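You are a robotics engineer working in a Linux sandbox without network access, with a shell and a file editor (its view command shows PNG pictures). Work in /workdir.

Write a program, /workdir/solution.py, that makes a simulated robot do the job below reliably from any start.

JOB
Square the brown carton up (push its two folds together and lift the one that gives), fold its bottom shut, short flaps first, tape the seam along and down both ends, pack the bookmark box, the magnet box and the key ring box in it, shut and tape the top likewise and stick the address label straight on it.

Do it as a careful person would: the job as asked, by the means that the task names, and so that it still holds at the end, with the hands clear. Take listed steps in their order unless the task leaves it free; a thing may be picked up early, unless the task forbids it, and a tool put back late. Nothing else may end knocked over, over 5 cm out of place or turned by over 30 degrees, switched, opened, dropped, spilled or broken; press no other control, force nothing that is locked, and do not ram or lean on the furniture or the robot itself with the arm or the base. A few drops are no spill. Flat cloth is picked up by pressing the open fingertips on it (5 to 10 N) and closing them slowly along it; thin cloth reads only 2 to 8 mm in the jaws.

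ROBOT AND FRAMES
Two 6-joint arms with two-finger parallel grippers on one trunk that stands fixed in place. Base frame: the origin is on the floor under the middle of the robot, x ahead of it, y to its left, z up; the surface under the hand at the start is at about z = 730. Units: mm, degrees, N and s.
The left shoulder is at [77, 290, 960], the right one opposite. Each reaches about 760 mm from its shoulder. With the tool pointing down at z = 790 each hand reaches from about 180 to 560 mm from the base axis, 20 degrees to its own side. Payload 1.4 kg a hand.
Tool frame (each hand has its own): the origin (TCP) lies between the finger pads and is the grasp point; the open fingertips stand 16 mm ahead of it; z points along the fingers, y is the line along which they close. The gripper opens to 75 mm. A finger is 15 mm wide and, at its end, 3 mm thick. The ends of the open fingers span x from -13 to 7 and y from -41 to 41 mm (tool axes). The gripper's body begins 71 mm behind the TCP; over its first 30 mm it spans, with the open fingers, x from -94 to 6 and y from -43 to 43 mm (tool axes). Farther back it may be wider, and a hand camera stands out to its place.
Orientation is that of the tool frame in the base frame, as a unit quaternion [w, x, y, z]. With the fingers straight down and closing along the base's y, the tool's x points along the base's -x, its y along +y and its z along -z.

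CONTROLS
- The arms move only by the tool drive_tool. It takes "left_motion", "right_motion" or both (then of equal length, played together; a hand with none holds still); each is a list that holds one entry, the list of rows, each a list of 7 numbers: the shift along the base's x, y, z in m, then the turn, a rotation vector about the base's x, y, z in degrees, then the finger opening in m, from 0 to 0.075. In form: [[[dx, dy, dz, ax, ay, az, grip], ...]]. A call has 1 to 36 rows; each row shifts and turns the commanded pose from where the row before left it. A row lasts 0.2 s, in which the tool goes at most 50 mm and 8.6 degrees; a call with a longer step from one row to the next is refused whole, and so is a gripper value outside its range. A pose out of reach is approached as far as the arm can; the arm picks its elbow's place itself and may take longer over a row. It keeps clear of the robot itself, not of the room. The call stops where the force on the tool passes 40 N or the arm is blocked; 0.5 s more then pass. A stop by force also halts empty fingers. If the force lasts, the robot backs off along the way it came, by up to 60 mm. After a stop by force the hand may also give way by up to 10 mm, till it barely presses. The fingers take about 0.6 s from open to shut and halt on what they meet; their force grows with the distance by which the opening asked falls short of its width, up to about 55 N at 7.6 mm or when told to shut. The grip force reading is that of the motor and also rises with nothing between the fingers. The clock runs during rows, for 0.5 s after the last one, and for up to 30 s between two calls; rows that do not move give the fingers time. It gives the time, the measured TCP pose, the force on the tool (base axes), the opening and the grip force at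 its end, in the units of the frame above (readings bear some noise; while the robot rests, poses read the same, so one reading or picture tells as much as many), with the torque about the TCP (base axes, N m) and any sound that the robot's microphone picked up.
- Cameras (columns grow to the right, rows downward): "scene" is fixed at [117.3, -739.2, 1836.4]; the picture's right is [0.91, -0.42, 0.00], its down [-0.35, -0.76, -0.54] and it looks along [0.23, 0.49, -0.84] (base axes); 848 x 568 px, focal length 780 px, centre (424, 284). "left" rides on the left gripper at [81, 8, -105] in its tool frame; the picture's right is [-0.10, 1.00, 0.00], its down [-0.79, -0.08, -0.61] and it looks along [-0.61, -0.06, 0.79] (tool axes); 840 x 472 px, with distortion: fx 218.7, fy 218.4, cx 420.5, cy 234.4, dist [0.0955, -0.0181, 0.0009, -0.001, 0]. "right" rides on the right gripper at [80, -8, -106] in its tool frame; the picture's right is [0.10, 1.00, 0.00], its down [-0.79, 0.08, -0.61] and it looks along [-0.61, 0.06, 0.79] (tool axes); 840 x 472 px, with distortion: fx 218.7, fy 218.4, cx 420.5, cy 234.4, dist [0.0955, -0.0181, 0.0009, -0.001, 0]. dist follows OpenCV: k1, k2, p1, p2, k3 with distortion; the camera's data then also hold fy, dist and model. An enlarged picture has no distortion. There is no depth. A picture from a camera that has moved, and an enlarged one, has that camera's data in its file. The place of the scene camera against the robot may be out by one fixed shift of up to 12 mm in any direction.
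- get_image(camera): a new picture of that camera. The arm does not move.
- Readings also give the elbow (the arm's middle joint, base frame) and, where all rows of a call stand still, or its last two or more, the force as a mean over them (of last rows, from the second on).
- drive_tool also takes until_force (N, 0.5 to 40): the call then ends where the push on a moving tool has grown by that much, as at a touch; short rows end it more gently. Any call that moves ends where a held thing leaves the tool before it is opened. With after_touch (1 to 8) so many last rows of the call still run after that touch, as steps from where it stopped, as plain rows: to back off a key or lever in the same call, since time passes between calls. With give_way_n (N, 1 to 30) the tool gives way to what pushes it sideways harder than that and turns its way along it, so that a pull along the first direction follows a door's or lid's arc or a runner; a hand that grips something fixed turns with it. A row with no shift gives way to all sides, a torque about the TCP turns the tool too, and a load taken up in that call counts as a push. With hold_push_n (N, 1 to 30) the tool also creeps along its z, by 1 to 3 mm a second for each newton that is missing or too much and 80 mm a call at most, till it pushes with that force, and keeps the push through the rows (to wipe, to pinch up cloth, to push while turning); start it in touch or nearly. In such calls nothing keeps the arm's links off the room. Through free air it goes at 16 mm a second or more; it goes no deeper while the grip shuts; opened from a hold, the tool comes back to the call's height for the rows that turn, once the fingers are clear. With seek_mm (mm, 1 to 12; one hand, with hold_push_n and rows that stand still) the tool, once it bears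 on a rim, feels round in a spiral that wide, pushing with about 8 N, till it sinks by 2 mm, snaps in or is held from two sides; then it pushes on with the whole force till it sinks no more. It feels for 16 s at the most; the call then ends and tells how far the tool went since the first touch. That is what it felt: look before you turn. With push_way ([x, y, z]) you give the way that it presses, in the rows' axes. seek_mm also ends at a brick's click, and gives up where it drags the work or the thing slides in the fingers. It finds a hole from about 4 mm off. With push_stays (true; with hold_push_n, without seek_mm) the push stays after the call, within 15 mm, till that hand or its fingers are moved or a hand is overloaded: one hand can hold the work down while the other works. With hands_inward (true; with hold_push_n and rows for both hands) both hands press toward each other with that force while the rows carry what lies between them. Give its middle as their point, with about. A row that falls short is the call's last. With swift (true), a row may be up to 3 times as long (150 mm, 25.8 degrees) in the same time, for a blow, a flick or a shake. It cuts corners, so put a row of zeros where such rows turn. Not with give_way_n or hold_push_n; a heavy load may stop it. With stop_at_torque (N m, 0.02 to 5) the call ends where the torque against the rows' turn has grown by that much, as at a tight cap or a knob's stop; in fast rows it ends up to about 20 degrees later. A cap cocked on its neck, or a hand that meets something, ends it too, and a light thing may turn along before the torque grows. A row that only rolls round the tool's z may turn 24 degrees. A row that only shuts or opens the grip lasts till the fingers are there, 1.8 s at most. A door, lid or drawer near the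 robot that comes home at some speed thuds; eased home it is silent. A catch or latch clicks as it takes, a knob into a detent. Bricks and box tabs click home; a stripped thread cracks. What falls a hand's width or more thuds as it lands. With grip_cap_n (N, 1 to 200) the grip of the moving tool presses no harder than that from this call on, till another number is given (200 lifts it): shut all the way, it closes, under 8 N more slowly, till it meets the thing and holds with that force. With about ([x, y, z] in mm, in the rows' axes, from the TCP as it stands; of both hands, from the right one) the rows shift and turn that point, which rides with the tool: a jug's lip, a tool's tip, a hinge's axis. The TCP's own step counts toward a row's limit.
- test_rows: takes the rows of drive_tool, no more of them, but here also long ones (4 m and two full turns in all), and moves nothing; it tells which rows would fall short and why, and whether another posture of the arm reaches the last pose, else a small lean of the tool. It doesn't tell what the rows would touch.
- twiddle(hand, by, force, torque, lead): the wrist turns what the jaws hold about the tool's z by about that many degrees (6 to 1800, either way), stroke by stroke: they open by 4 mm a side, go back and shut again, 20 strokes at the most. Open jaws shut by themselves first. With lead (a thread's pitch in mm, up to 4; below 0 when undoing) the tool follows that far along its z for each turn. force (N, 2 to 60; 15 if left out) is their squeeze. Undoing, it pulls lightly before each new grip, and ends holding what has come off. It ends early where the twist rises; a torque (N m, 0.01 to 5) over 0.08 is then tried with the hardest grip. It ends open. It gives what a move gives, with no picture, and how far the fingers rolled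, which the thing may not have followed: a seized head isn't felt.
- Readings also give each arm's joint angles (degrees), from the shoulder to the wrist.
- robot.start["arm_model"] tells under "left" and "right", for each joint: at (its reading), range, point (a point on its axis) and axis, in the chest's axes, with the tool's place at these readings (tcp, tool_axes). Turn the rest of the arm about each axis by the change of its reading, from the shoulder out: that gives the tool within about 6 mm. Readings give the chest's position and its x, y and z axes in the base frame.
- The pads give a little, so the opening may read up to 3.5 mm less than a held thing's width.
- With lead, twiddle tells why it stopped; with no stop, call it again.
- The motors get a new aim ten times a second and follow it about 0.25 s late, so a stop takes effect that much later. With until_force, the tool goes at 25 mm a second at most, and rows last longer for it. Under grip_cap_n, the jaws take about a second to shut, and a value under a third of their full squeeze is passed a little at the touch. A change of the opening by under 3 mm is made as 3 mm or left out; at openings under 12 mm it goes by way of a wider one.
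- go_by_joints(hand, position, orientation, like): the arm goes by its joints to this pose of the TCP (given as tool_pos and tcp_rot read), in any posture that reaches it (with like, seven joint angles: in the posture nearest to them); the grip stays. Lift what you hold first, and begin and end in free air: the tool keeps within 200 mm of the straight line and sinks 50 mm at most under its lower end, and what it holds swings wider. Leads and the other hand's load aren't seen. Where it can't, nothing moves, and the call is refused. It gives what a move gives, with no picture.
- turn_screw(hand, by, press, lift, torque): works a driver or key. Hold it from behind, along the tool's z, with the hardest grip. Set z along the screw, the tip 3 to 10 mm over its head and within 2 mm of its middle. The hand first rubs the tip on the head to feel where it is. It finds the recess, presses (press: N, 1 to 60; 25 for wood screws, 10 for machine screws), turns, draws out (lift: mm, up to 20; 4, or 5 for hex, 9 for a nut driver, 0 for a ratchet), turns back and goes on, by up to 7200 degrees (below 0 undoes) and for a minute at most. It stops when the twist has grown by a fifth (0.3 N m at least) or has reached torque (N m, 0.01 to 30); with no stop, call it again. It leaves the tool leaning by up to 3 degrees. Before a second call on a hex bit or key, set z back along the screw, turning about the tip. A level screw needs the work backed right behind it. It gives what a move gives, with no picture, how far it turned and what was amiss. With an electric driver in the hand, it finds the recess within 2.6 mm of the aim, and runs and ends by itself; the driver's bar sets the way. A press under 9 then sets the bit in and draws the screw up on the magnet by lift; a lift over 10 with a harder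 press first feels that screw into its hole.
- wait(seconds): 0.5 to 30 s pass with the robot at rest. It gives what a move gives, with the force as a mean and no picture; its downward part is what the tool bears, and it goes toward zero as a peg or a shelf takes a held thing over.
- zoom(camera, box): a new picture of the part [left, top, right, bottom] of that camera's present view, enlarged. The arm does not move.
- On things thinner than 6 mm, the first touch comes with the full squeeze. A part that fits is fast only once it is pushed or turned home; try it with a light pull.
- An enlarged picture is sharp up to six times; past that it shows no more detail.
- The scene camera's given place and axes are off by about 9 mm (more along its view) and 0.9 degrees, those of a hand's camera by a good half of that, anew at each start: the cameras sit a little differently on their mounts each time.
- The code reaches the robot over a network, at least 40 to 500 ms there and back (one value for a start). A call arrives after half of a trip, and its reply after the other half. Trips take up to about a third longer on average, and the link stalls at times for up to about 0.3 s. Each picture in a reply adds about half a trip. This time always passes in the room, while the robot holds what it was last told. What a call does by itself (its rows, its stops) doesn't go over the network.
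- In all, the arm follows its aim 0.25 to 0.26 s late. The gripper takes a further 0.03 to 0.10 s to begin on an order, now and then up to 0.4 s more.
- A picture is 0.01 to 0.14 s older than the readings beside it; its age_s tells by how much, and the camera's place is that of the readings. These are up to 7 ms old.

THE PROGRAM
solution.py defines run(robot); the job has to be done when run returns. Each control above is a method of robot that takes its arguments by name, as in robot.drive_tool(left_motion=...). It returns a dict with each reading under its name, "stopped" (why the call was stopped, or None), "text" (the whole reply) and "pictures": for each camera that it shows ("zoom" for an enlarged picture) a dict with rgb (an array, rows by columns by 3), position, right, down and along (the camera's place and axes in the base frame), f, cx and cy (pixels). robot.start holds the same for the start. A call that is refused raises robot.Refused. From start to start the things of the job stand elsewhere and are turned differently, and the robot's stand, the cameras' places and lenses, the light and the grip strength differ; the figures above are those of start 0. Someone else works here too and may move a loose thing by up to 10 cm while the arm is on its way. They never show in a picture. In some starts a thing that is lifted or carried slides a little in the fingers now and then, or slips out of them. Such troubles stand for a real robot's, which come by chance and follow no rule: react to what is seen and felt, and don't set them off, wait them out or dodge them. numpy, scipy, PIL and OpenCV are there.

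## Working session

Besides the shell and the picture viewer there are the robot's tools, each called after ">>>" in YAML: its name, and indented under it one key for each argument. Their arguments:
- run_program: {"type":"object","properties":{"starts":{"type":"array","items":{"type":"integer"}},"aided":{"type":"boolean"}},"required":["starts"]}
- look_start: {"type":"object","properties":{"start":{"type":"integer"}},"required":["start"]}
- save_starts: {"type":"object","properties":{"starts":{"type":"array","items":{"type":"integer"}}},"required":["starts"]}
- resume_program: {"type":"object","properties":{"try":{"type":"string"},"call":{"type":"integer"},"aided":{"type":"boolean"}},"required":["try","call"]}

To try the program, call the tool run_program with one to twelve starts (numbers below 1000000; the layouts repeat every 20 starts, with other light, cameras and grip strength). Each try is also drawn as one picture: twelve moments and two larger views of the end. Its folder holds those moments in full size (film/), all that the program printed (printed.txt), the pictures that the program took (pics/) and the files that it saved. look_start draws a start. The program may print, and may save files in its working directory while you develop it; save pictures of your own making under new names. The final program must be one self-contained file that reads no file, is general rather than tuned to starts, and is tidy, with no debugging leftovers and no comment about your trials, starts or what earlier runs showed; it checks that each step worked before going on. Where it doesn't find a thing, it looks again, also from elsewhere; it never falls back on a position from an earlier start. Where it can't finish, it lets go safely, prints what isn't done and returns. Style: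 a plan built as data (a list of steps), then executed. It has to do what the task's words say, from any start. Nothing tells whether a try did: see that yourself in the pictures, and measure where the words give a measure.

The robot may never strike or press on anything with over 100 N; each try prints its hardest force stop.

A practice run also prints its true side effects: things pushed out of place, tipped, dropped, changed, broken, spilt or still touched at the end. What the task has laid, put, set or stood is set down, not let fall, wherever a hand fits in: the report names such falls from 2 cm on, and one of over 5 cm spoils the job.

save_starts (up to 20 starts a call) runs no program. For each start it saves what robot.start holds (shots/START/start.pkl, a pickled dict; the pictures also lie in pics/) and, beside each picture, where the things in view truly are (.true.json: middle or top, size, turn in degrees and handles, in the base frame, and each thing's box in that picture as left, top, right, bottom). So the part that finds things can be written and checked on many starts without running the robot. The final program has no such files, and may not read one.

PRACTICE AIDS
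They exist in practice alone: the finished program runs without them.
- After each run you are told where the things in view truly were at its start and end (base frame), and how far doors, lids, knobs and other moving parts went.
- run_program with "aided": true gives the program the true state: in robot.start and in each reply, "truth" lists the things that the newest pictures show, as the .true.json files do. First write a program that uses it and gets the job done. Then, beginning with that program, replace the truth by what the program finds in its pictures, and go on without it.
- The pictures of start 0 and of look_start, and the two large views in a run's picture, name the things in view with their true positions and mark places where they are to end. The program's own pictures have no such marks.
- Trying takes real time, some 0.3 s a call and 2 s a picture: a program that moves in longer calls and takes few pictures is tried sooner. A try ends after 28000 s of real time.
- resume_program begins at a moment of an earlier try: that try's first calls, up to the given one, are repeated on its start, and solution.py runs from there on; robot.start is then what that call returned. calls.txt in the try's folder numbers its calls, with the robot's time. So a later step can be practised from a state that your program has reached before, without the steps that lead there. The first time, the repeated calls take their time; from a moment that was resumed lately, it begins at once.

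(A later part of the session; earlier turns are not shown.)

```bash
cd /workdir/dev; cat > /tmp/e.py <<'E'
import sys; sys.path.insert(0,'/workdir/dev')
from ed import sub
sub('j','''    roll(job, SET_ON + UP_THE_END)
    land(job)
    roll(job, FIRST_HALF)
    job.holding = False
''','''    job.holding = False
    rig.brace(LEFT)
    roll(job, SET_ON + UP_THE_END)
    land(job)
    roll(job, FIRST_HALF)
''')
sub('/workdir/dev/dry3.py','_choose=mod.choose;','mod.bare=lambda *a:0; mod.land=lambda job:roll(job,[Stop(-97,17,10)])\n_choose=mod.choose;')
E
python3 /tmp/e.py; (V=1 python3 dry3.py 1 22 2 3 4 6 9 12 13 15 > /tmp/d1.txt 2>&1 &  V=1 python3 dry3.py 1 22 1 5 7 8 11 17 18 19 > /tmp/d2.txt 2>&1; wait); cat /tmp/d1.txt /tmp/d2.txt | cut -c1-420
```

```text
2 FAIL 8 Trouble('the tape gun has caught on something') tape:2604 lay_tape:2577 roll:2557 138c 37p 4s lttgr:41@440,-620,35 mttg:44 stcu:20 stcu:20 ftsf:45@380,-80,0 ttc:26@425,-100,46
3 FAIL 8 Trouble('the tape gun has caught on something') tape:2604 lay_tape:2577 roll:2557 159c 43p 9s lttgr:41@340,-620,35 mttg:64 otc:16@404,-230,0(4s) stc:35 stc:78 stcu:20 stcu:20 ftsf:31@380,-80,0 ttc:20@410,-80,46
4 FAIL 8 Trouble('the tape gun has caught on something') tape:2604 lay_tape:2577 roll:2557 159c 43p 10s lttgr:41@340,-660,35 mttg:57 otc:4@396,-170,-12(4s) stc:21 stc:46 stcu:15 stcu:15 ftsf:40@380,-80,0 ttc:21@410,-100,46
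6 FAIL 8 Trouble('the tape gun has caught on something') tape:2604 lay_tape:2577 roll:2557 160c 43p 11s lttgr:40@420,-620,35 mttg:17 otc:9@388,-250,-8(5s) stc:18 stc:35 stcu:17 stcu:17 ftsf:21@380,-80,8 ttc:19@395,-100,41
9 FAIL 8 Trouble('the tape gun has caught on something') tape:2604 lay_tape:2577 roll:2557 159c 43p 11s lttgr:40@320,-620,35 mttg:62 otc:10@396,-210,4(4s) stc:58 stc:77 stcu:15 stcu:15 ftsf:40@380,-80,0 ttc:17@395,-100,41
12 FAIL 8 Trouble('the tape gun has caught on something') tape:2604 lay_tape:2577 roll:2557 147c 41p 5s lttgr:39@420,-620,35 mttg:44 otc:20@452,-170,-8 stc:59 stc:78 stcu:20 stcu:20 ftsf:42@380,-80,0 ttc:20@410,-100,46
13 FAIL 8 Trouble('the tape gun has caught on something') tape:2604 lay_tape:2577 roll:2557 159c 43p 5s lttgr:39@440,-620,35 mttg:39 otc:20@428,-170,0 stc:24 stc:78 stcu:20 stcu:20 ftsf:45@380,-80,0 ttc:22@410,-100,46
15 FAIL 8 Trouble('the tape gun has caught on something') tape:2604 lay_tape:2577 roll:2557 147c 41p 5s lttgr:28@440,-620,35 mttg:40 otc:20@452,-170,-8 stc:36 stc:81 stcu:20 stcu:20 ftsf:41@380,-80,0 ttc:19@410,-100,46
1 FAIL 8 Trouble('the tape gun has caught on something') tape:2604 lay_tape:2577 roll:2557 148c 41p 14s lttgr:2@460,-600,45 mttg:8 otc:-1@372,-230,0 stc:27 stc:30 otc:-1@372,-230,0 stcu:16 stcu:16 ftsf:26@380,-80,8 ttc:7@365,-80,36
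5 FAIL 8 Trouble('the tape gun has caught on something') tape:2604 lay_tape:2577 roll:2557 147c 41p 15s lttgr:38@340,-660,35 mttg:55 otc:-0@372,-250,-8(5s) stc:57 stc:57 otc:-0@372,-250,-8(5s) stcu:16 stcu:16 ftsf:27@380,-105,0 ttc:17@380,-120,36
7 FAIL 8 Trouble('the tape gun has caught on something') tape:2604 lay_tape:2577 roll:2557 138c 37p 5s lttgr:5@460,-600,35 mttg:20 stcu:20 stcu:20 ftsf:45@380,-80,0 ttc:18@410,-100,46
8 FAIL 8 Trouble('the tape gun has caught on something') tape:2604 lay_tape:2577 roll:2557 147c 41p 5s lttgr:5@460,-600,35 mttg:16 otc:20@428,-170,0 stc:62 stc:78 stcu:20 stcu:20 ftsf:45@380,-80,0 ttc:20@410,-100,46
11 FAIL 8 Trouble('the tape gun has caught on something') tape:2604 lay_tape:2577 roll:2557 147c 41p 5s lttgr:35@420,-620,35 mttg:41 otc:20@452,-170,-8 stc:50 stc:78 stcu:20 stcu:20 ftsf:44@380,-80,0 ttc:20@410,-100,46
17 FAIL 8 Trouble('the tape gun has caught on something') tape:2604 lay_tape:2577 roll:2557 159c 43p 5s lttgr:41@420,-620,35 mttg:34 otc:18@428,-170,-4 stc:59 stc:78 stcu:20 stcu:20 ftsf:45@380,-80,0 ttc:20@410,-100,46
18 FAIL 8 Trouble('the tape gun has caught on something') tape:2604 lay_tape:2577 roll:2557 159c 43p 10s lttgr:40@360,-620,35 mttg:63 otc:7@388,-270,-12(5s) stc:51 stc:62 stcu:17 stcu:17 ftsf:23@380,-80,0 ttc:18@410,-100,46
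19 FAIL 8 Trouble('the tape gun has caught on something') tape:2604 lay_tape:2577 roll:2557 126c 35p 5s lttgr:22@460,-600,35 mttg:36 stcu:20 stcu:20 ftsf:35@380,-80,0 ttc:21@425,-100,46
```

```bash
cd /workdir; wc -l fin/*.py; cat dev/dry3.py
```

```text
   243 fin/a_geometry.py
   424 fin/b_rig.py
   254 fin/c_sight.py
   318 fin/d_things.py
   253 fin/e_find.py
   227 fin/f_job.py
   216 fin/g_clear.py
   322 fin/h_open.py
   245 fin/i_fold.py
   132 fin/j_tape.py
   145 fin/k_turn.py
    98 fin/l_pack.py
   113 fin/m_label.py
   105 fin/z_plan.py
  3095 total
"""dry3.py FIRST LAST LAYOUTS... : plans steps on a mock from the surveyed state"""
import sys; sys.path.insert(0,'/workdir/dev')
from off import *
import time,traceback,io
mod.DRY=True; mod.print=print=builtins.print
class Mock:
    class Refused(Exception): pass
    def __init__(s,job): s.job=job; s.rows=0; s.calls=0; s.n=0; s.pics=0; s.truth={}
    def drive_tool(s,**k):
        rig=s.job.rig; r={**rig[LEFT].reading,**rig[RIGHT].reading,'stopped':None,'text':''}; s.calls+=1
        for h in HANDS:
            if h+'_motion' not in k: continue
            rows=k[h+'_motion'][0]; p,R=rig[h].sent; s.rows+=len(rows); assert 0<len(rows)<=36
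            if k.get('until_force') in (4,5,6): rows=rows[:max(1,len(rows)//2)]; r['stopped']="as much as was asked; on the row's line"
            for w in rows:
                assert norm(w[:3])<.0501 and norm(w[3:6])<8.61 and 0<=w[6]<=.075,w
                p=p+np.array(w[:3])*1000; R=spin(w[3:6])@R; r[h+'_finger_gap']=w[6]*1000
            if r[h+'_finger_gap']==0:
                f=sys._getframe(); r[h+'_finger_gap']=rig[h].gap() if rig[h].cargo is not None else 3
                while f:
                    if f.f_code.co_name=='pick_box': r[h+'_finger_gap']=BOXES[f.f_locals['name']][0][1]-2
                    if f.f_code.co_name=='pick_gun': r[h+'_finger_gap']=22
                    f=f.f_back
            q,m=inverse(h,p,R); x,y,z,w=Rotation.from_matrix(R).as_quat()
            r.update({h+'_tool_pos':p,h+'_tcp_rot':[w,x,y,z],h+'_joint angles':np.insert(q,2,0)})
        return r
    def wait(s,**k): return {**s.job.rig[LEFT].reading,**s.job.rig[RIGHT].reading,'stopped':None,'text':''}
class NoView:
    def __init__(s,rig,hand): rig.robot.pics+=1
mod.View=NoView; mod.locate=lambda t,*a,**k: Fit(t,1,1000); mod.refine=mod.locate; Job.accept=mod._accept; Job.sight_load=mod._sight; Rig.settle=lambda *a:None
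mod.bare=lambda *a:0; mod.land=lambda job:roll(job,[Stop(-97,17,10)])
_choose=mod.choose; CH=[]
def choose(options,score,what,enough=25,least=2):
    t=time.process_time(); o,m=best(options,score,enough)
    if not what.startswith('look') or m<least: CH.append(f'{"".join(w[0] for w in what.split())}:{m:.0f}'+(f'@{o.centre[0]:.0f},{o.centre[1]:.0f},{o.yaw:.0f}' if isinstance(o,Thing) else f'={o}' if isinstance(o,(int,float)) else '')+(f'({time.process_time()-t:.0f}s)' if time.process_time()-t>4 else ''))
    if m<least: raise Trouble('no room to '+what)
    return o
mod.choose=choose
def surveyed(n):
    f=sorted(g for g in glob.glob('/workdir/runs/*/state01_*.pkl') if int(g.split('start')[1].split('/')[0])%20==n and int(g.split('/')[3][:3])>=72)
    if f: return undump(open(f[-1],'rb').read())
    job=obj('072_start6','state01'); T=true_things(n); th=job.things
    if os.path.exists(f'/tmp/off/things{n}.pkl'):
        L=undump(open(f'/tmp/off/things{n}.pkl','rb').read())
        for t in L:
            name={Feeder:FEEDER,Carton:CARTON,Gun:GUN,Table:'table',Leaflet:'leaflet'}.get(type(t)) or next(k for k in BOXES if BOXES[k][0]==tuple(t.size))
            th[name]=t
        return job
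if __name__=='__main__':
  first,last=int(sys.argv[1]),int(sys.argv[2])
  for n in map(int,sys.argv[3:] or range(20)):
    job=surveyed(n) if first==1 else undump(open(f'/tmp/off/dry{n}_{first}.pkl','rb').read()) if os.path.exists(f'/tmp/off/dry{n}_{first}.pkl') else None
    if job is None: continue
    m=job.rig.robot=Mock(upgrade(job)); CH.clear(); t=time.process_time(); res='ok'
    for k in range(first,last+1):
        if os.path.exists(f'/tmp/off/dry{n}_{k+1}.pkl'): os.remove(f'/tmp/off/dry{n}_{k+1}.pkl')
    for k in range(first,last+1):
        try: PLAN[k].action(job,*PLAN[k].arguments)
        except Exception as e:
            res=f'FAIL {k} {e!r:.90} '+' '.join(f'{f.name}:{f.lineno}' for f in traceback.extract_tb(e.__traceback__)[1:][-4:]); job.rig.robot=None; dump(job,f'/tmp/off/fail{n}.pkl'); break
        job.rig.robot=None; dump(job,f'/tmp/off/dry{n}_{k+1}.pkl'); job.rig.robot=m
    print(n,res,f'{m.calls}c {m.pics}p {time.process_time()-t:.0f}s',*(CH if os.environ.get('V') or res!='ok' else []),flush=True)
```

```bash
cd /workdir; cat fin/j_tape.py
```

```text
# ---------------------------------------------------------------- taping

GUN_UPRIGHT = rz(-90) @ np.array([[0, 1, 0], [0, 0, -1], [-1, 0, 0]])
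Stop = namedtuple("Stop", "along height pitch against force", defaults=(None, 0.0))
Stop.__doc__ = "A place of the gun's roller along the seam and over the top, the gun's pitch, and what it bears on."
RIGHT_END, TOP, LEFT_END = (0, 1, 0), (0, 0, -1), (0, -1, 0)
BESIDE = Stop(-200, 30, 5)
SET_ON = [Stop(-165, -30, 5), Stop(-150, -42, 2), Stop(-135, -42, 2)]
UP_THE_END = [Stop(-128, -42, 2, RIGHT_END), *(Stop(-125, height, 2, RIGHT_END, 4.5) for height in (-42, -24, -6)),
              Stop(-124, 7, 2, RIGHT_END, 1), Stop(-120, 17, 4, RIGHT_END), Stop(-108, 17, 8)]
LANDINGS = (-97, -88, -78)
FIRST_HALF = [Stop(along, 11.5, 10, TOP, 7) for along in (-72, -45, -15, 15)]
SECOND_HALF = [Stop(along, 11.5, pitch, TOP, 7) for along, pitch in ((40, 20), (62, 30), (84, 40), (100, 48))]
DOWN_THE_END = [Stop(116, 11.5, 50, TOP, 5), Stop(138, 11.5, 50, TOP, 4), Stop(138, -2, 50), Stop(135, -14, 50),
                *(Stop(125, height, 50, LEFT_END, 4) for height in (-14, -28, -44)), Stop(140, -44, 50, LEFT_END)]
TEAR_OFF = [Stop(along, -42, pitch) for along, pitch in
            ((160, 45), (175, 35), (190, 25), (200, 20), (210, 15), (220, 10), (230, 10), (240, 10))] + [Stop(240, 40, 10)]


def roller_aim(held, carton, stop):
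    """The aim that brings the gun, as it lies in the hand, to a stop."""
    rotation = carton.rotation @ GUN_UPRIGHT @ rz(stop.pitch)
    gun = Gun(carton.at(0, stop.along, 52.7 + stop.height) - rotation @ GUN_ROLLER, rotation)
    return replace(held.aim_for(gun), at=held.at(*GUN_ROLLER), push=stop.force * carton.rotation @ (stop.against or NO_PUSH))


def anchor(carton, up=0, out=0):
    """The left fingertips on the far flap, where they keep the carton from sliding."""
    return tip_at(carton.at(56 + 55 * out, -15 + 45 * out, 55.7 + up), carton.rotation @ leaning(-120, 60))


def taping_ease(job, carton, floor):
    held = job.things[GUN].seen_from(working_grasp(job.things[GUN]))
    stops = (BESIDE, SET_ON[1], UP_THE_END[-1], SECOND_HALF[-1], DOWN_THE_END[1], DOWN_THE_END[-1], *TEAR_OFF[-2:])
    moments = [{RIGHT: roller_aim(held, carton, stop), "cargo": {RIGHT: held}} for stop in stops]
    moments += [{LEFT: aim} for aim in (near_press(carton, 90, 5), anchor(carton, 37, 1), anchor(carton, 70))]
    moments.append({LEFT: anchor(carton), RIGHT: roller_aim(held, carton, DOWN_THE_END[3]), "cargo": {RIGHT: held}})
    return min(job.rig.ease(moments, [CARTON, GUN], floor), carton_ease(job, long_moments(carton), between(job.carton, carton, 2), floor))


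def taping_place(job):
    spots = nearest_first(both_ways(15, 3), both_ways(20, 3), both_ways(5, 2))
    return choose((job.carton.placed(vec(410 + x, -100 + y, 0), 46 + yaw) for x, y, yaw in spots),
                  partial(taping_ease, job), "tape the carton", enough=16)


def roll(job, stops):
    """Takes the gun through the stops, at each making up for what it is off, except against the carton."""
    arm = job.rig[RIGHT]
    for stop in stops:
        job.rig.move({RIGHT: roller_aim(arm.cargo, job.carton, stop)}, speed=8, turn=4)
        if norm(arm.here().point - arm.aim.point) > 28:
            raise Trouble("the tape gun has caught on something")
        arm.correct(0.7, job.carton.rotation @ (stop.against or NO_PUSH))


def land(job):
    """Sets the roller down on the top, as near to the right end as it stays there."""
    arm = job.rig[RIGHT]
    for along in LANDINGS:
        roll(job, [Stop(along, 17, 10), Stop(along, 11.5, 10, TOP, 6)])
        if arm.here().point[2] > arm.aim.point[2] - 7:
            return
        roll(job, [Stop(along - 12, 19, 10, RIGHT_END)])
    raise Trouble("the tape gun's roller finds no top to bear on")


def lay_tape(job):
    """Runs one strip up the right end, along the seam and down the left end, and tears it off."""
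    rig, carton = job.rig, job.carton
    job.holding = False
    rig.brace(LEFT)
    roll(job, SET_ON + UP_THE_END)
    land(job)
    roll(job, FIRST_HALF)
    clear = rig[LEFT].aim.up(30)
    rig.move({LEFT: rig[LEFT].aim.up(0)}, speed=4, loose=True)
    rig.move({LEFT: clear}, {LEFT: clear.moved(carton.rotation @ (70, 20, 15))}, {LEFT: anchor(carton, 37, 1)}, loose=True)
    roll(job, SECOND_HALF)
    rig.move({LEFT: anchor(carton, 27)}, {LEFT: anchor(carton, 3)})
    rig.move({LEFT: anchor(carton).pushing(-13 * UP)}, speed=5)
    roll(job, DOWN_THE_END)
    rig.move({LEFT: anchor(carton, 70)})
    job.park(LEFT)
    job.carton = replace(carton.folded(**dict.fromkeys(SIDES, 90)), taped=True)
    roll(job, TEAR_OFF)


def tape(job):
    rig = job.rig
    if not job.carton.taped:
        if not job.holding:
            fold_longs(job)
        ready_gun(job)
        pick_gun(job, working_grasp)
        rig.move({RIGHT: rig[RIGHT].aim.up(90)}, speed=15)
        rig.travel({RIGHT: roller_aim(rig[RIGHT].cargo, job.carton, BESIDE)}, speed=30)
        rig.settle(RIGHT)
        job.sight_load(RIGHT, HANDS)
        lay_tape(job)
        put_back(job, RIGHT)


def bare(carton, views, face, spots):
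    """How many of the spots on a face are seen to be no more orange than the card on either side of them."""
    points = np.array([[carton.at(*spot) + across * carton.rotation[:, 0] for spot in spots] for across in (0, 50, -50)])
    contrast = np.full(len(spots), -np.inf)
    for view in views:
        colours, valid = view.sample(view.colours(), points)
        valid = valid.all(0) & (unit(view.centre - points[0]) @ carton.rotation @ face < -0.2)
        contrast[valid] = np.maximum(contrast, (colours[0] - colours[1:].mean(0)) @ (0, 1, 0.15))[valid]
    return int((np.isfinite(contrast) & (contrast < 0.09)).sum())


def check_tape(job):
    """Looks at the strip from both ends. Where part of it is missing, the seam is taped again."""
    tape(job)
    carton, views = job.carton, []
    for hand, eye in ((LEFT, (-20, 240, 220)), (RIGHT, (-150, -230, 200))):
        job.park(OTHER[hand])
        views.append(job.view_from(hand, carton.at(*eye), carton.at(0, 60 * SIDE[hand], 30)))
    if not job.accept(CARTON, locate(carton, views, job.screens(CARTON), {"x": 21, "y": 21, "yaw": 12}, ["shear"])):
        job.find(CARTON, RIGHT, afresh=True)
    faces = {"top": (TOP, [(0, along, 52.7) for along in range(-102, 103, 6)]),
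             **{f"{hand} end": (face, [(0, 113.4 * SIDE[hand], height) for height in range(42, 21, -4)])
                for hand, face in ((LEFT, LEFT_END), (RIGHT, RIGHT_END))}}
    missing = [name for name, face in faces.items() if bare(job.carton, views, *face) > 1]
    if missing or not job.carton.taped:
        job.carton = replace(job.carton, taped=False)
        raise Trouble(f"tape is missing on the {' and the '.join(missing or ['flaps'])}")
```

```bash
cd /workdir; cat fin/b_rig.py
```

```text
# ---------------------------------------------------------------- the arms

NO_PUSH = vec(0, 0, 0)
FINGER = np.array([[x, 1.5 + (16 - z) * 0.13, z, 1.5 + (16 - z) * 0.13] for z in (14, 7, -2, -13, -27, -44, -63)
                   for x in np.linspace(4, -11 - (16 - z) * 0.9, 3 + (16 - z) // 20)])
GRIPPER = np.array([[x, y, -86, 17] for x in (-80, -56, -32, -8) for y in (-29, 0, 29)]
                   + [[-2, y, -68, 12] for y in (-24, 0, 24)]
                   + [[-44, 0, -122, 34], [0, 0, -118, 14], [30, 0, -118, 14], [58, 0, -116, 14]], float)
TOOL_BALLS, ARM_BALLS = 2 * len(FINGER) + len(GRIPPER) + 1, 16
ARMS_APART = 20  # what the robot itself wants between its arms, beyond their bulk
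SLIGHT = (7, 3)  # by so many mm and degrees a row may fall short
REACH_PER_DEGREE = vec(9, 9, 6, 4.5, 3.2, 2.2)
PLATE_FRONT, PLATE_Z = 161, (796, 860)  # the plate on which the arms stand
ROBOT_BODY = [spanning((-160, -420, PLATE_Z[0]), (PLATE_FRONT, 420, PLATE_Z[1])), spanning((-80, -45, 850), (10, 45, 1900)),
              spanning((-140, -150, 0), (95, 150, 800)), *(spanning((10, y - 50, 850), (112, y + 50, 980)) for y in (300, -300))]
OWN_BODY = stacked(ROBOT_BODY)


@dataclass(frozen=True)
class Aim:
    """Where a hand is to be, and with what force it is to push there at a point of the tool."""
    tcp: np.ndarray
    rotation: np.ndarray
    grip: float
    push: np.ndarray = field(default_factory=NO_PUSH.copy)
    at: np.ndarray = field(default_factory=TIP.copy)

    @property
    def point(self):
        return self.tcp + self.rotation @ self.at

    def moved(self, shift):
        return replace(self, tcp=self.tcp + shift, push=NO_PUSH)

    def up(self, height):
        return self.moved(height * UP)

    def back(self, length):
        return self.moved(-length * self.rotation[:, 2])

    def gripping(self, grip):
        return replace(self, grip=grip)

    def pushing(self, force):
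        return replace(self, push=np.asarray(force, float))

    def toward(self, other, share):
        def mix(a, b):
            return a + (b - a) * share
        rotation = spin(turn_of(other.rotation @ self.rotation.T) * share) @ self.rotation
        return Aim(mix(self.tcp, other.tcp), rotation, other.grip, mix(self.push, other.push), mix(self.at, other.at))


def tip_at(point, rotation, grip=0.0, at=TIP):
    return Aim(point - rotation @ at, rotation, grip, at=at)


def balls(hand, links, grip, cargo=None):
    """The bulk of an arm, as rows of x, y, z and radius."""
    finger = FINGER + (0, grip / 2, 0, 0)
    tool = [finger, finger * (1, -1, 1, 1), GRIPPER, [[84, 8 * SIDE[hand], -110, 22]]]
    tool = np.vstack(tool if cargo is None else tool + [cargo.bulk])
    tool[:, :3] = tool[:, :3] @ links.rotation.T + links.tcp
    _, shoulder, elbow, forearm_end, wrist, _ = links.points
    along, motor = links.frames[2][:, 0], links.frames[3][:, 2]
    arm = [(*wrist, 35), (*(wrist + 60 * motor), 40), (*((wrist + forearm_end) / 2 + 20 * motor), 32), (*elbow, 58)]
    arm += [(*(forearm_end - d * along), 38 if d in (0, 240) else 34) for d in range(0, 241, 40)]
    arm += [(*(shoulder + (elbow - shoulder) * share), 42) for share in (0, 0.2, 0.4, 0.6, 0.8)]
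    return np.vstack([tool, arm])


def apart(a, b):
    return (cdist(a[:, :3], b[:, :3]) - a[:, 3:] - b[:, 3]).min()


class Arm:
    """One arm: its model, what it was last told, and what it holds."""

    def __init__(self, hand, start):
        picture = start["pictures"][hand]
        self.hand, self.reading = hand, start
        tcp, rotation = self.sent = self.read_pose()
        facing = axes(np.array(picture["along"]), np.array(picture["right"]))
        self.model = ArmModel(hand, rotation.T @ (picture["position"] - tcp), rotation.T @ facing)
        self.trim = np.zeros(6)
        self.cargo = None  # what it holds, in the tool frame
        self.aim = Aim(tcp, rotation, 75.0)
        self.aim = self.here()

    def read(self, name):
        return self.reading[f"{self.hand}_{name}"]

    def read_pose(self):
        w, x, y, z = self.read("tcp_rot")
        return vec(*self.read("tool_pos")), Rotation.from_quat([x, y, z, w]).as_matrix()

    def read_joints(self):
        return vec(*self.read("joint angles"))[[0, 1, 3, 4, 5, 6]]

    def loaded_joints(self):
        """The joints as read, less what the links bend under the load and the push."""
        q = self.read_joints()
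        return q - self.model.flex * self.torques(q, self.aim)

    def joints(self):
        q = self.loaded_joints()
        return q + self.model.error(q)

    def pose(self, q=None):
        return self.model.links(self.joints() if q is None else q)[3:]

    def here(self):
        """The aim that asks for nothing but the present pose."""
        return Aim(*self.pose(), self.aim.grip, at=self.aim.at)

    def gap(self):
        return self.read("finger_gap")

    def bulk(self, q=None, grip=None):
        links = self.model.links(self.joints() if q is None else q)
        return balls(self.hand, links, self.gap() if grip is None else grip, self.cargo)

    def room(self, q, grip, own, solids):
        """The distance of the arm's bulk from the solids, and from the robot's body as the robot itself reckons it."""
        least = (gaps(own[:-5, :3], solids) - own[:-5, 3]).min()
        if (gaps(own[:-5, :3], OWN_BODY) - own[:-5, 3]).min() > 50:
            return least
        read = balls(self.hand, chain(self.hand, q - self.model.error(q)), grip)[:-5]
        return min(least, (gaps(read[:, :3], OWN_BODY) - read[:, 3]).min() - 2)

    def solve(self, aim):
        """True joint angles for an aim, and how many degrees they stay off the limits."""
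        q, margin = self.model.inverse(aim.tcp, aim.rotation)
        if q is None:
            return None, margin
        q_read = q - self.model.offsets
        return q, min((q_read - LIMITS[:, 0]).min(), (LIMITS[:, 1] - q_read).min(), q[2] - 18)

    def torques(self, q, aim):
        """What the joints have to bear for the load and the push."""
        links = self.model.links(q)
        torque = joint_torques(links, aim.point, aim.push)
        if self.cargo is not None:
            torque += joint_torques(links, self.cargo.carried(aim).at(*self.cargo.balance), self.cargo.weight * UP)
        return torque

    def command(self, aim):
        """The pose to ask for, so that the hand truly gets to the aim."""
        q, margin = self.solve(aim)
        if margin < -4:
            raise Trouble(f"the {self.hand} hand can't reach {aim.tcp.round()}")
        give = self.torques(q, aim) * (np.degrees(1 / STIFFNESS) + self.model.flex)
        return forward(self.hand, q - self.model.error(q) + self.trim + give)

    def correct(self, share, blocked=NO_PUSH):
        """Trims the command by a share of what the hand is off, except along a blocked direction."""
        aim = self.aim.moved(blocked * np.dot(self.here().point - self.aim.point, blocked))
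        wanted = self.solve(aim)[0]
        if wanted is not None:
            self.trim = self.trim + share * (wanted - self.joints())


class Rig:
    """Moves the arms in true coordinates, round the things that stand in the room."""

    def __init__(self, robot):
        self.robot = robot
        self.arms = {hand: Arm(hand, robot.start) for hand in HANDS}
        self.things = {}
        self.heard = []
        self.random = np.random.default_rng(0)

    def __getitem__(self, hand):
        return self.arms[hand]

    def solids(self, *without, extra=()):
        standing = [b for name, thing in self.things.items() if name not in without for b in thing.blocks()]
        return stacked(ROBOT_BODY + standing + list(extra))

    def take_reading(self, reply):
        for arm in self.arms.values():
            arm.reading = {name: value for name, value in reply.items() if name.startswith(arm.hand + "_")}
        self.heard += re.findall(r"[a-z]+", " ".join(re.findall(r"heard: (.*)", reply["text"])))

    # -- straight moves

    def send(self, tracks, **options):
        """Plays equally long lists of aims. Gives the reason for a stop, if any."""
        poses = {hand: [self[hand].sent] + [self[hand].command(aim) for aim in track] for hand, track in tracks.items()}
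        count = len(next(iter(tracks.values())))
        plan = []
        for i in range(count):
            ends = {hand: (Aim(*poses[hand][i], 0), Aim(*poses[hand][i + 1], tracks[hand][i].grip)) for hand in tracks}
            parts = max(rows_between(a, b, 49, 8.5) for a, b in ends.values())
            plan += [(i, {hand: a.toward(b, (k + 1) / parts) for hand, (a, b) in ends.items()}) for k in range(parts)]
        for first in range(0, len(plan), 36):
            batch = plan[first:first + 36]
            lines = {hand: [Aim(*self[hand].sent, 0)] + [row[hand] for _, row in batch] for hand in tracks}
            motions = {f"{hand}_motion": [[row_of(a, b) for a, b in zip(line, line[1:])]]
                       for hand, line in lines.items()}
            reply = self.robot.drive_tool(**motions, **options)
            self.take_reading(reply)
            stop = reply["stopped"] or next((line for line in reply["text"].splitlines() if "out of reach" in line), None)
            shortfalls = np.array(re.findall(r"short by ([0-9.]+) mm and ([0-9.]+) degrees", reply["text"]), float)
            slight = not reply["stopped"] and len(shortfalls) and (shortfalls <= SLIGHT).all()
            for hand, line in lines.items():
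                self.book(self[hand], line, tracks[hand][batch[-1][0]], stop if not slight or f"{hand} hand" in stop else None)
                self[hand].aim = tracks[hand][batch[-1][0]] if slight else self[hand].aim
            if stop and not slight:
                for hand in set(HANDS) - set(tracks):
                    self[hand].sent = self[hand].read_pose()
                return stop
        return None

    def brace(self, hand):
        """A stop slackens the idle hand too: this takes its push or its load up again."""
        if any(self[hand].aim.push) or self[hand].cargo is not None:
            self.send({hand: [self[hand].aim]})

    @staticmethod
    def book(arm, line, aim, stop):
        """Notes where a call has left the commanded pose."""
        if not stop:
            arm.sent, arm.aim = (line[-1].tcp, line[-1].rotation), aim
            return
        arm.sent = arm.read_pose()
        if "on the row's line" in stop:
            spots = [a.toward(b, share) for a, b in zip(line, line[1:]) for share in np.linspace(0, 1, 11)]
            nearest = min(spots, key=lambda spot: norm(spot.tcp - arm.sent[0]))
            arm.sent = nearest.tcp, nearest.rotation
        arm.aim = aim
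        arm.aim = arm.here()

    def move(self, *steps, speed=25, turn=7, touch=None, loose=False, **options):
        """Goes straight through the steps, each a dict of aims by hand; speed and turn are per row.

        With touch (N) it ends at a touch and tells whether there was one. With loose, it goes on
        when something that lay between the fingers leaves them.
        """
        latest = {hand: self[hand].aim for step in steps for hand in step}
        tracks = {hand: [] for hand in latest}
        for step in steps:
            goal = {**latest, **step}
            count = max(rows_between(latest[hand], goal[hand], speed, turn) for hand in goal)
            for hand in goal:
                tracks[hand] += [latest[hand].toward(goal[hand], (i + 1) / count) for i in range(count)]
            latest = goal
        if touch:
            options["until_force"] = touch
        stop, idle = self.send(tracks, **options), set(HANDS) - set(tracks)
        while stop and loose and "left the tool" in stop:
            for hand in idle:
                self.brace(hand)
            done = int(np.argmin(sum(cdist([self[hand].aim.tcp], [aim.tcp for aim in track])[0]
                                     for hand, track in tracks.items())))
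            done = min(done + 1, len(next(iter(tracks.values()))) - 1)
            tracks = {hand: track[done:] for hand, track in tracks.items()}
            stop = self.send(tracks, **options)
        if stop and not (touch and "as much as was asked" in stop):
            raise Trouble(stop.split(";")[0])
        for hand in idle if stop else ():
            self.brace(hand)
        return bool(stop)

    def grip(self, hands, opening, force=200):
        """Opens or shuts the fingers where they are."""
        step = {hand: self[hand].aim.gripping(opening) for hand in hands}
        self.move(step, loose=True, grip_cap_n=force)

    def settle(self, *hands):
        """Makes up for friction in the joints, until the hands are at their aims."""
        for _ in range(2):
            off = [hand for hand in hands if rows_between(self[hand].here(), self[hand].aim, 1.2, 0.7) > 1]
            if not off:
                return
            for hand in off:
                self[hand].correct(0.85)
            self.move({hand: self[hand].aim for hand in off})

    def feel_down(self, hand, depth, force=4):
        """Lowers the hand to a touch and gives the aim there."""
        if not self.move({hand: self[hand].aim.up(-depth)}, speed=4, touch=force):
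            raise Trouble(f"the {hand} hand found nothing under it")
        return self[hand].aim

    # -- moves through free air

    def clearance(self, hand, q, grip, solids, other):
        own = self[hand].bulk(q, grip)
        return min(self[hand].room(q, grip, own, solids), apart(own, other) - ARMS_APART)

    def ease(self, moments, without=(), floor=-math.inf):
        """The least margin over some moments, in mm to anything; a degree to a joint's limit counts as 3.

        A moment is a dict of aims by hand. Under "at" it may have a thing that the fingertips work on:
        to that and to the table, the fingers may come the nearer the nearer their tips are. Under
        "cargo" it may have what the hands hold, by hand.
        """
        least, solved = math.inf, []
        for moment in moments:
            joints = {}
            for hand in moment.keys() & HANDS:
                joints[hand], margin = self[hand].solve(moment[hand])
                least = min(least, 3 * margin if margin > 0 else margin - 200)
                if least <= floor or joints[hand] is None:
                    return least
            solved.append((moment, joints))
        solids, table = self.solids("table", *without), self.things["table"].blocks()
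        for moment, joints in solved:
            worked, bulks = stacked(table + (moment["at"].blocks() if "at" in moment else [])), []
            for hand, q in joints.items():
                aim = moment[hand]
                own = balls(hand, self[hand].model.links(q), aim.grip, moment.get("cargo", {}).get(hand))
                depth = np.linalg.norm(((own[:, :3] - aim.tcp) @ aim.rotation - TIP)[:, ::2], axis=1)
                depth[TOOL_BALLS:len(own) - ARM_BALLS] = 0
                close = (gaps(own[:, :3], worked).min(0) - own[:, 3]) * np.maximum(1, 90 / np.maximum(depth, 1))
                least = min(least, close[depth > 26].min(), self[hand].room(q, aim.grip, own, solids))
                bulks.append(own)
            if len(bulks) > 1:
                least = min(least, apart(*bulks))
            if least <= floor:
                break
        return least

    def route(self, hand, goal, solids, other, distance, room=28.0):
        """Joint angles of a way that keeps clear of everything and ends at that distance from the other arm, or None."""
        arm = self[hand]
        low, high = LIMITS.T + arm.model.offsets + [[1], [-1]]
        first, (last, margin) = np.clip(arm.joints(), low, high), arm.solve(goal)
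        grip = max(goal.grip, arm.gap())
        if margin < -1 or apart(arm.bulk(last, grip), other) < distance:
            return None
        ends = [(q, self.clearance(hand, q, grip, solids, other) - 3) for q in (first, last)]

        def free(a, b):
            count = math.ceil(span(a, b) / 18)
            for i in self.random.permutation(count):
                q = a + (b - a) * (i + 1) / count
                needed = min(room, *(least + 0.08 * span(q, end) for end, least in ends))
                if self.clearance(hand, q, grip, solids, other) < needed:
                    return False
            return True

        def sample(spread):
            q = first + (last - first) * self.random.random() + spread * (self.random.normal(size=6) * 20 - (0, 12, 0, 0, 0, 0))
            return np.clip(q, np.maximum(low, (-95, -60, 25, -88, 2, -118)), np.minimum(high, (100, 90, 165, 88, 178, 118)))

        return connect(first, last, free, sample)

    def travel(self, goals, without=(), speed=42):
        """Takes the hands to their goals through free air, one after the other."""
        solids = self.solids(*without)
        for order in itertools.permutations(goals):
            bulks, routes = {hand: self[hand].bulk() for hand in HANDS}, {}
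            for hand in order:
                routes[hand] = self.route(hand, goals[hand], solids, bulks[OTHER[hand]], 0 if hand == order[-1] else 45)
                if routes[hand] is None:
                    break
                bulks[hand] = self[hand].bulk(routes[hand][-1], goals[hand].grip)
            else:
                for hand, route in routes.items():
                    self.follow(hand, route, goals[hand], speed)
                return
        raise Blocked(f"no free way for the {' and '.join(goals)} hand")

    def follow(self, hand, route, goal, speed):
        arm, track = self[hand], []
        for a, b in zip(route, route[1:]):
            spots = [Aim(*arm.pose(a + (b - a) * share), goal.grip) for share in np.linspace(0, 1, 9)]
            count = math.ceil(sum(max(norm(u.tcp - v.tcp) / speed, norm(turn_of(u.rotation @ v.rotation.T)) * 5.4 / speed)
                                  for u, v in zip(spots, spots[1:])) + 1e-6)
            track += [Aim(*arm.pose(a + (b - a) * (i + 1) / count), goal.grip) for i in range(count)]
            track.append(track[-1])
        track[-1] = goal
        arm.trim = np.zeros(6)
        stop = self.send({hand: track})
        if stop:
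            raise (Blocked if "the other arm" in stop else Trouble)(stop.split(";")[0])
        if arm.cargo is None and rows_between(Aim(*arm.sent, 0), Aim(*arm.read_pose(), 0), 3, 1.5) > 1:
            arm.sent = arm.read_pose()
            self.move({hand: goal})


def rows_between(a, b, speed, turn):
    angle = norm(turn_of(b.rotation @ a.rotation.T))
    return max(1, math.ceil(max(norm(b.tcp - a.tcp) / speed, angle / turn) - 1e-6))


def row_of(a, b):
    return [*((b.tcp - a.tcp) / 1000).tolist(), *turn_of(b.rotation @ a.rotation.T).tolist(), float(b.grip) / 1000]


def span(a, b):
    """Roughly how far an arm sweeps between two sets of joint angles (mm)."""
    return norm((a - b) * REACH_PER_DEGREE)


def connect(first, last, free, sample, tries=500):
    """Grows a tree of free moves from each end until they meet, then cuts the corners."""
    if free(first, last):
        return [first, last]
    trees = [[first]], [[last]]

    def nearest(tree, q):
        return min(tree, key=lambda branch: span(branch[-1], q))

    for attempt in range(tries):
        side, q = attempt % 2, sample(min(2.0, 0.4 + attempt / 100))
        branch = nearest(trees[side], q)
        q = branch[-1] + (q - branch[-1]) * min(1, (120 if attempt % 4 > 1 else 400) / max(span(q, branch[-1]), 1))
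        if not free(branch[-1], q):
            continue
        trees[side].append(branch + [q])
        rest = nearest(trees[1 - side], q)
        if free(q, rest[-1]):
            way = branch + [q] + rest[::-1]
            way, short, i = way[::-1] if side else way, [first], 0
            while i < len(way) - 1:
                i = next(j for j in range(len(way) - 1, i, -1) if j == i + 1 or free(way[i], way[j]))
                short.append(way[i])
            return short
    return None
```

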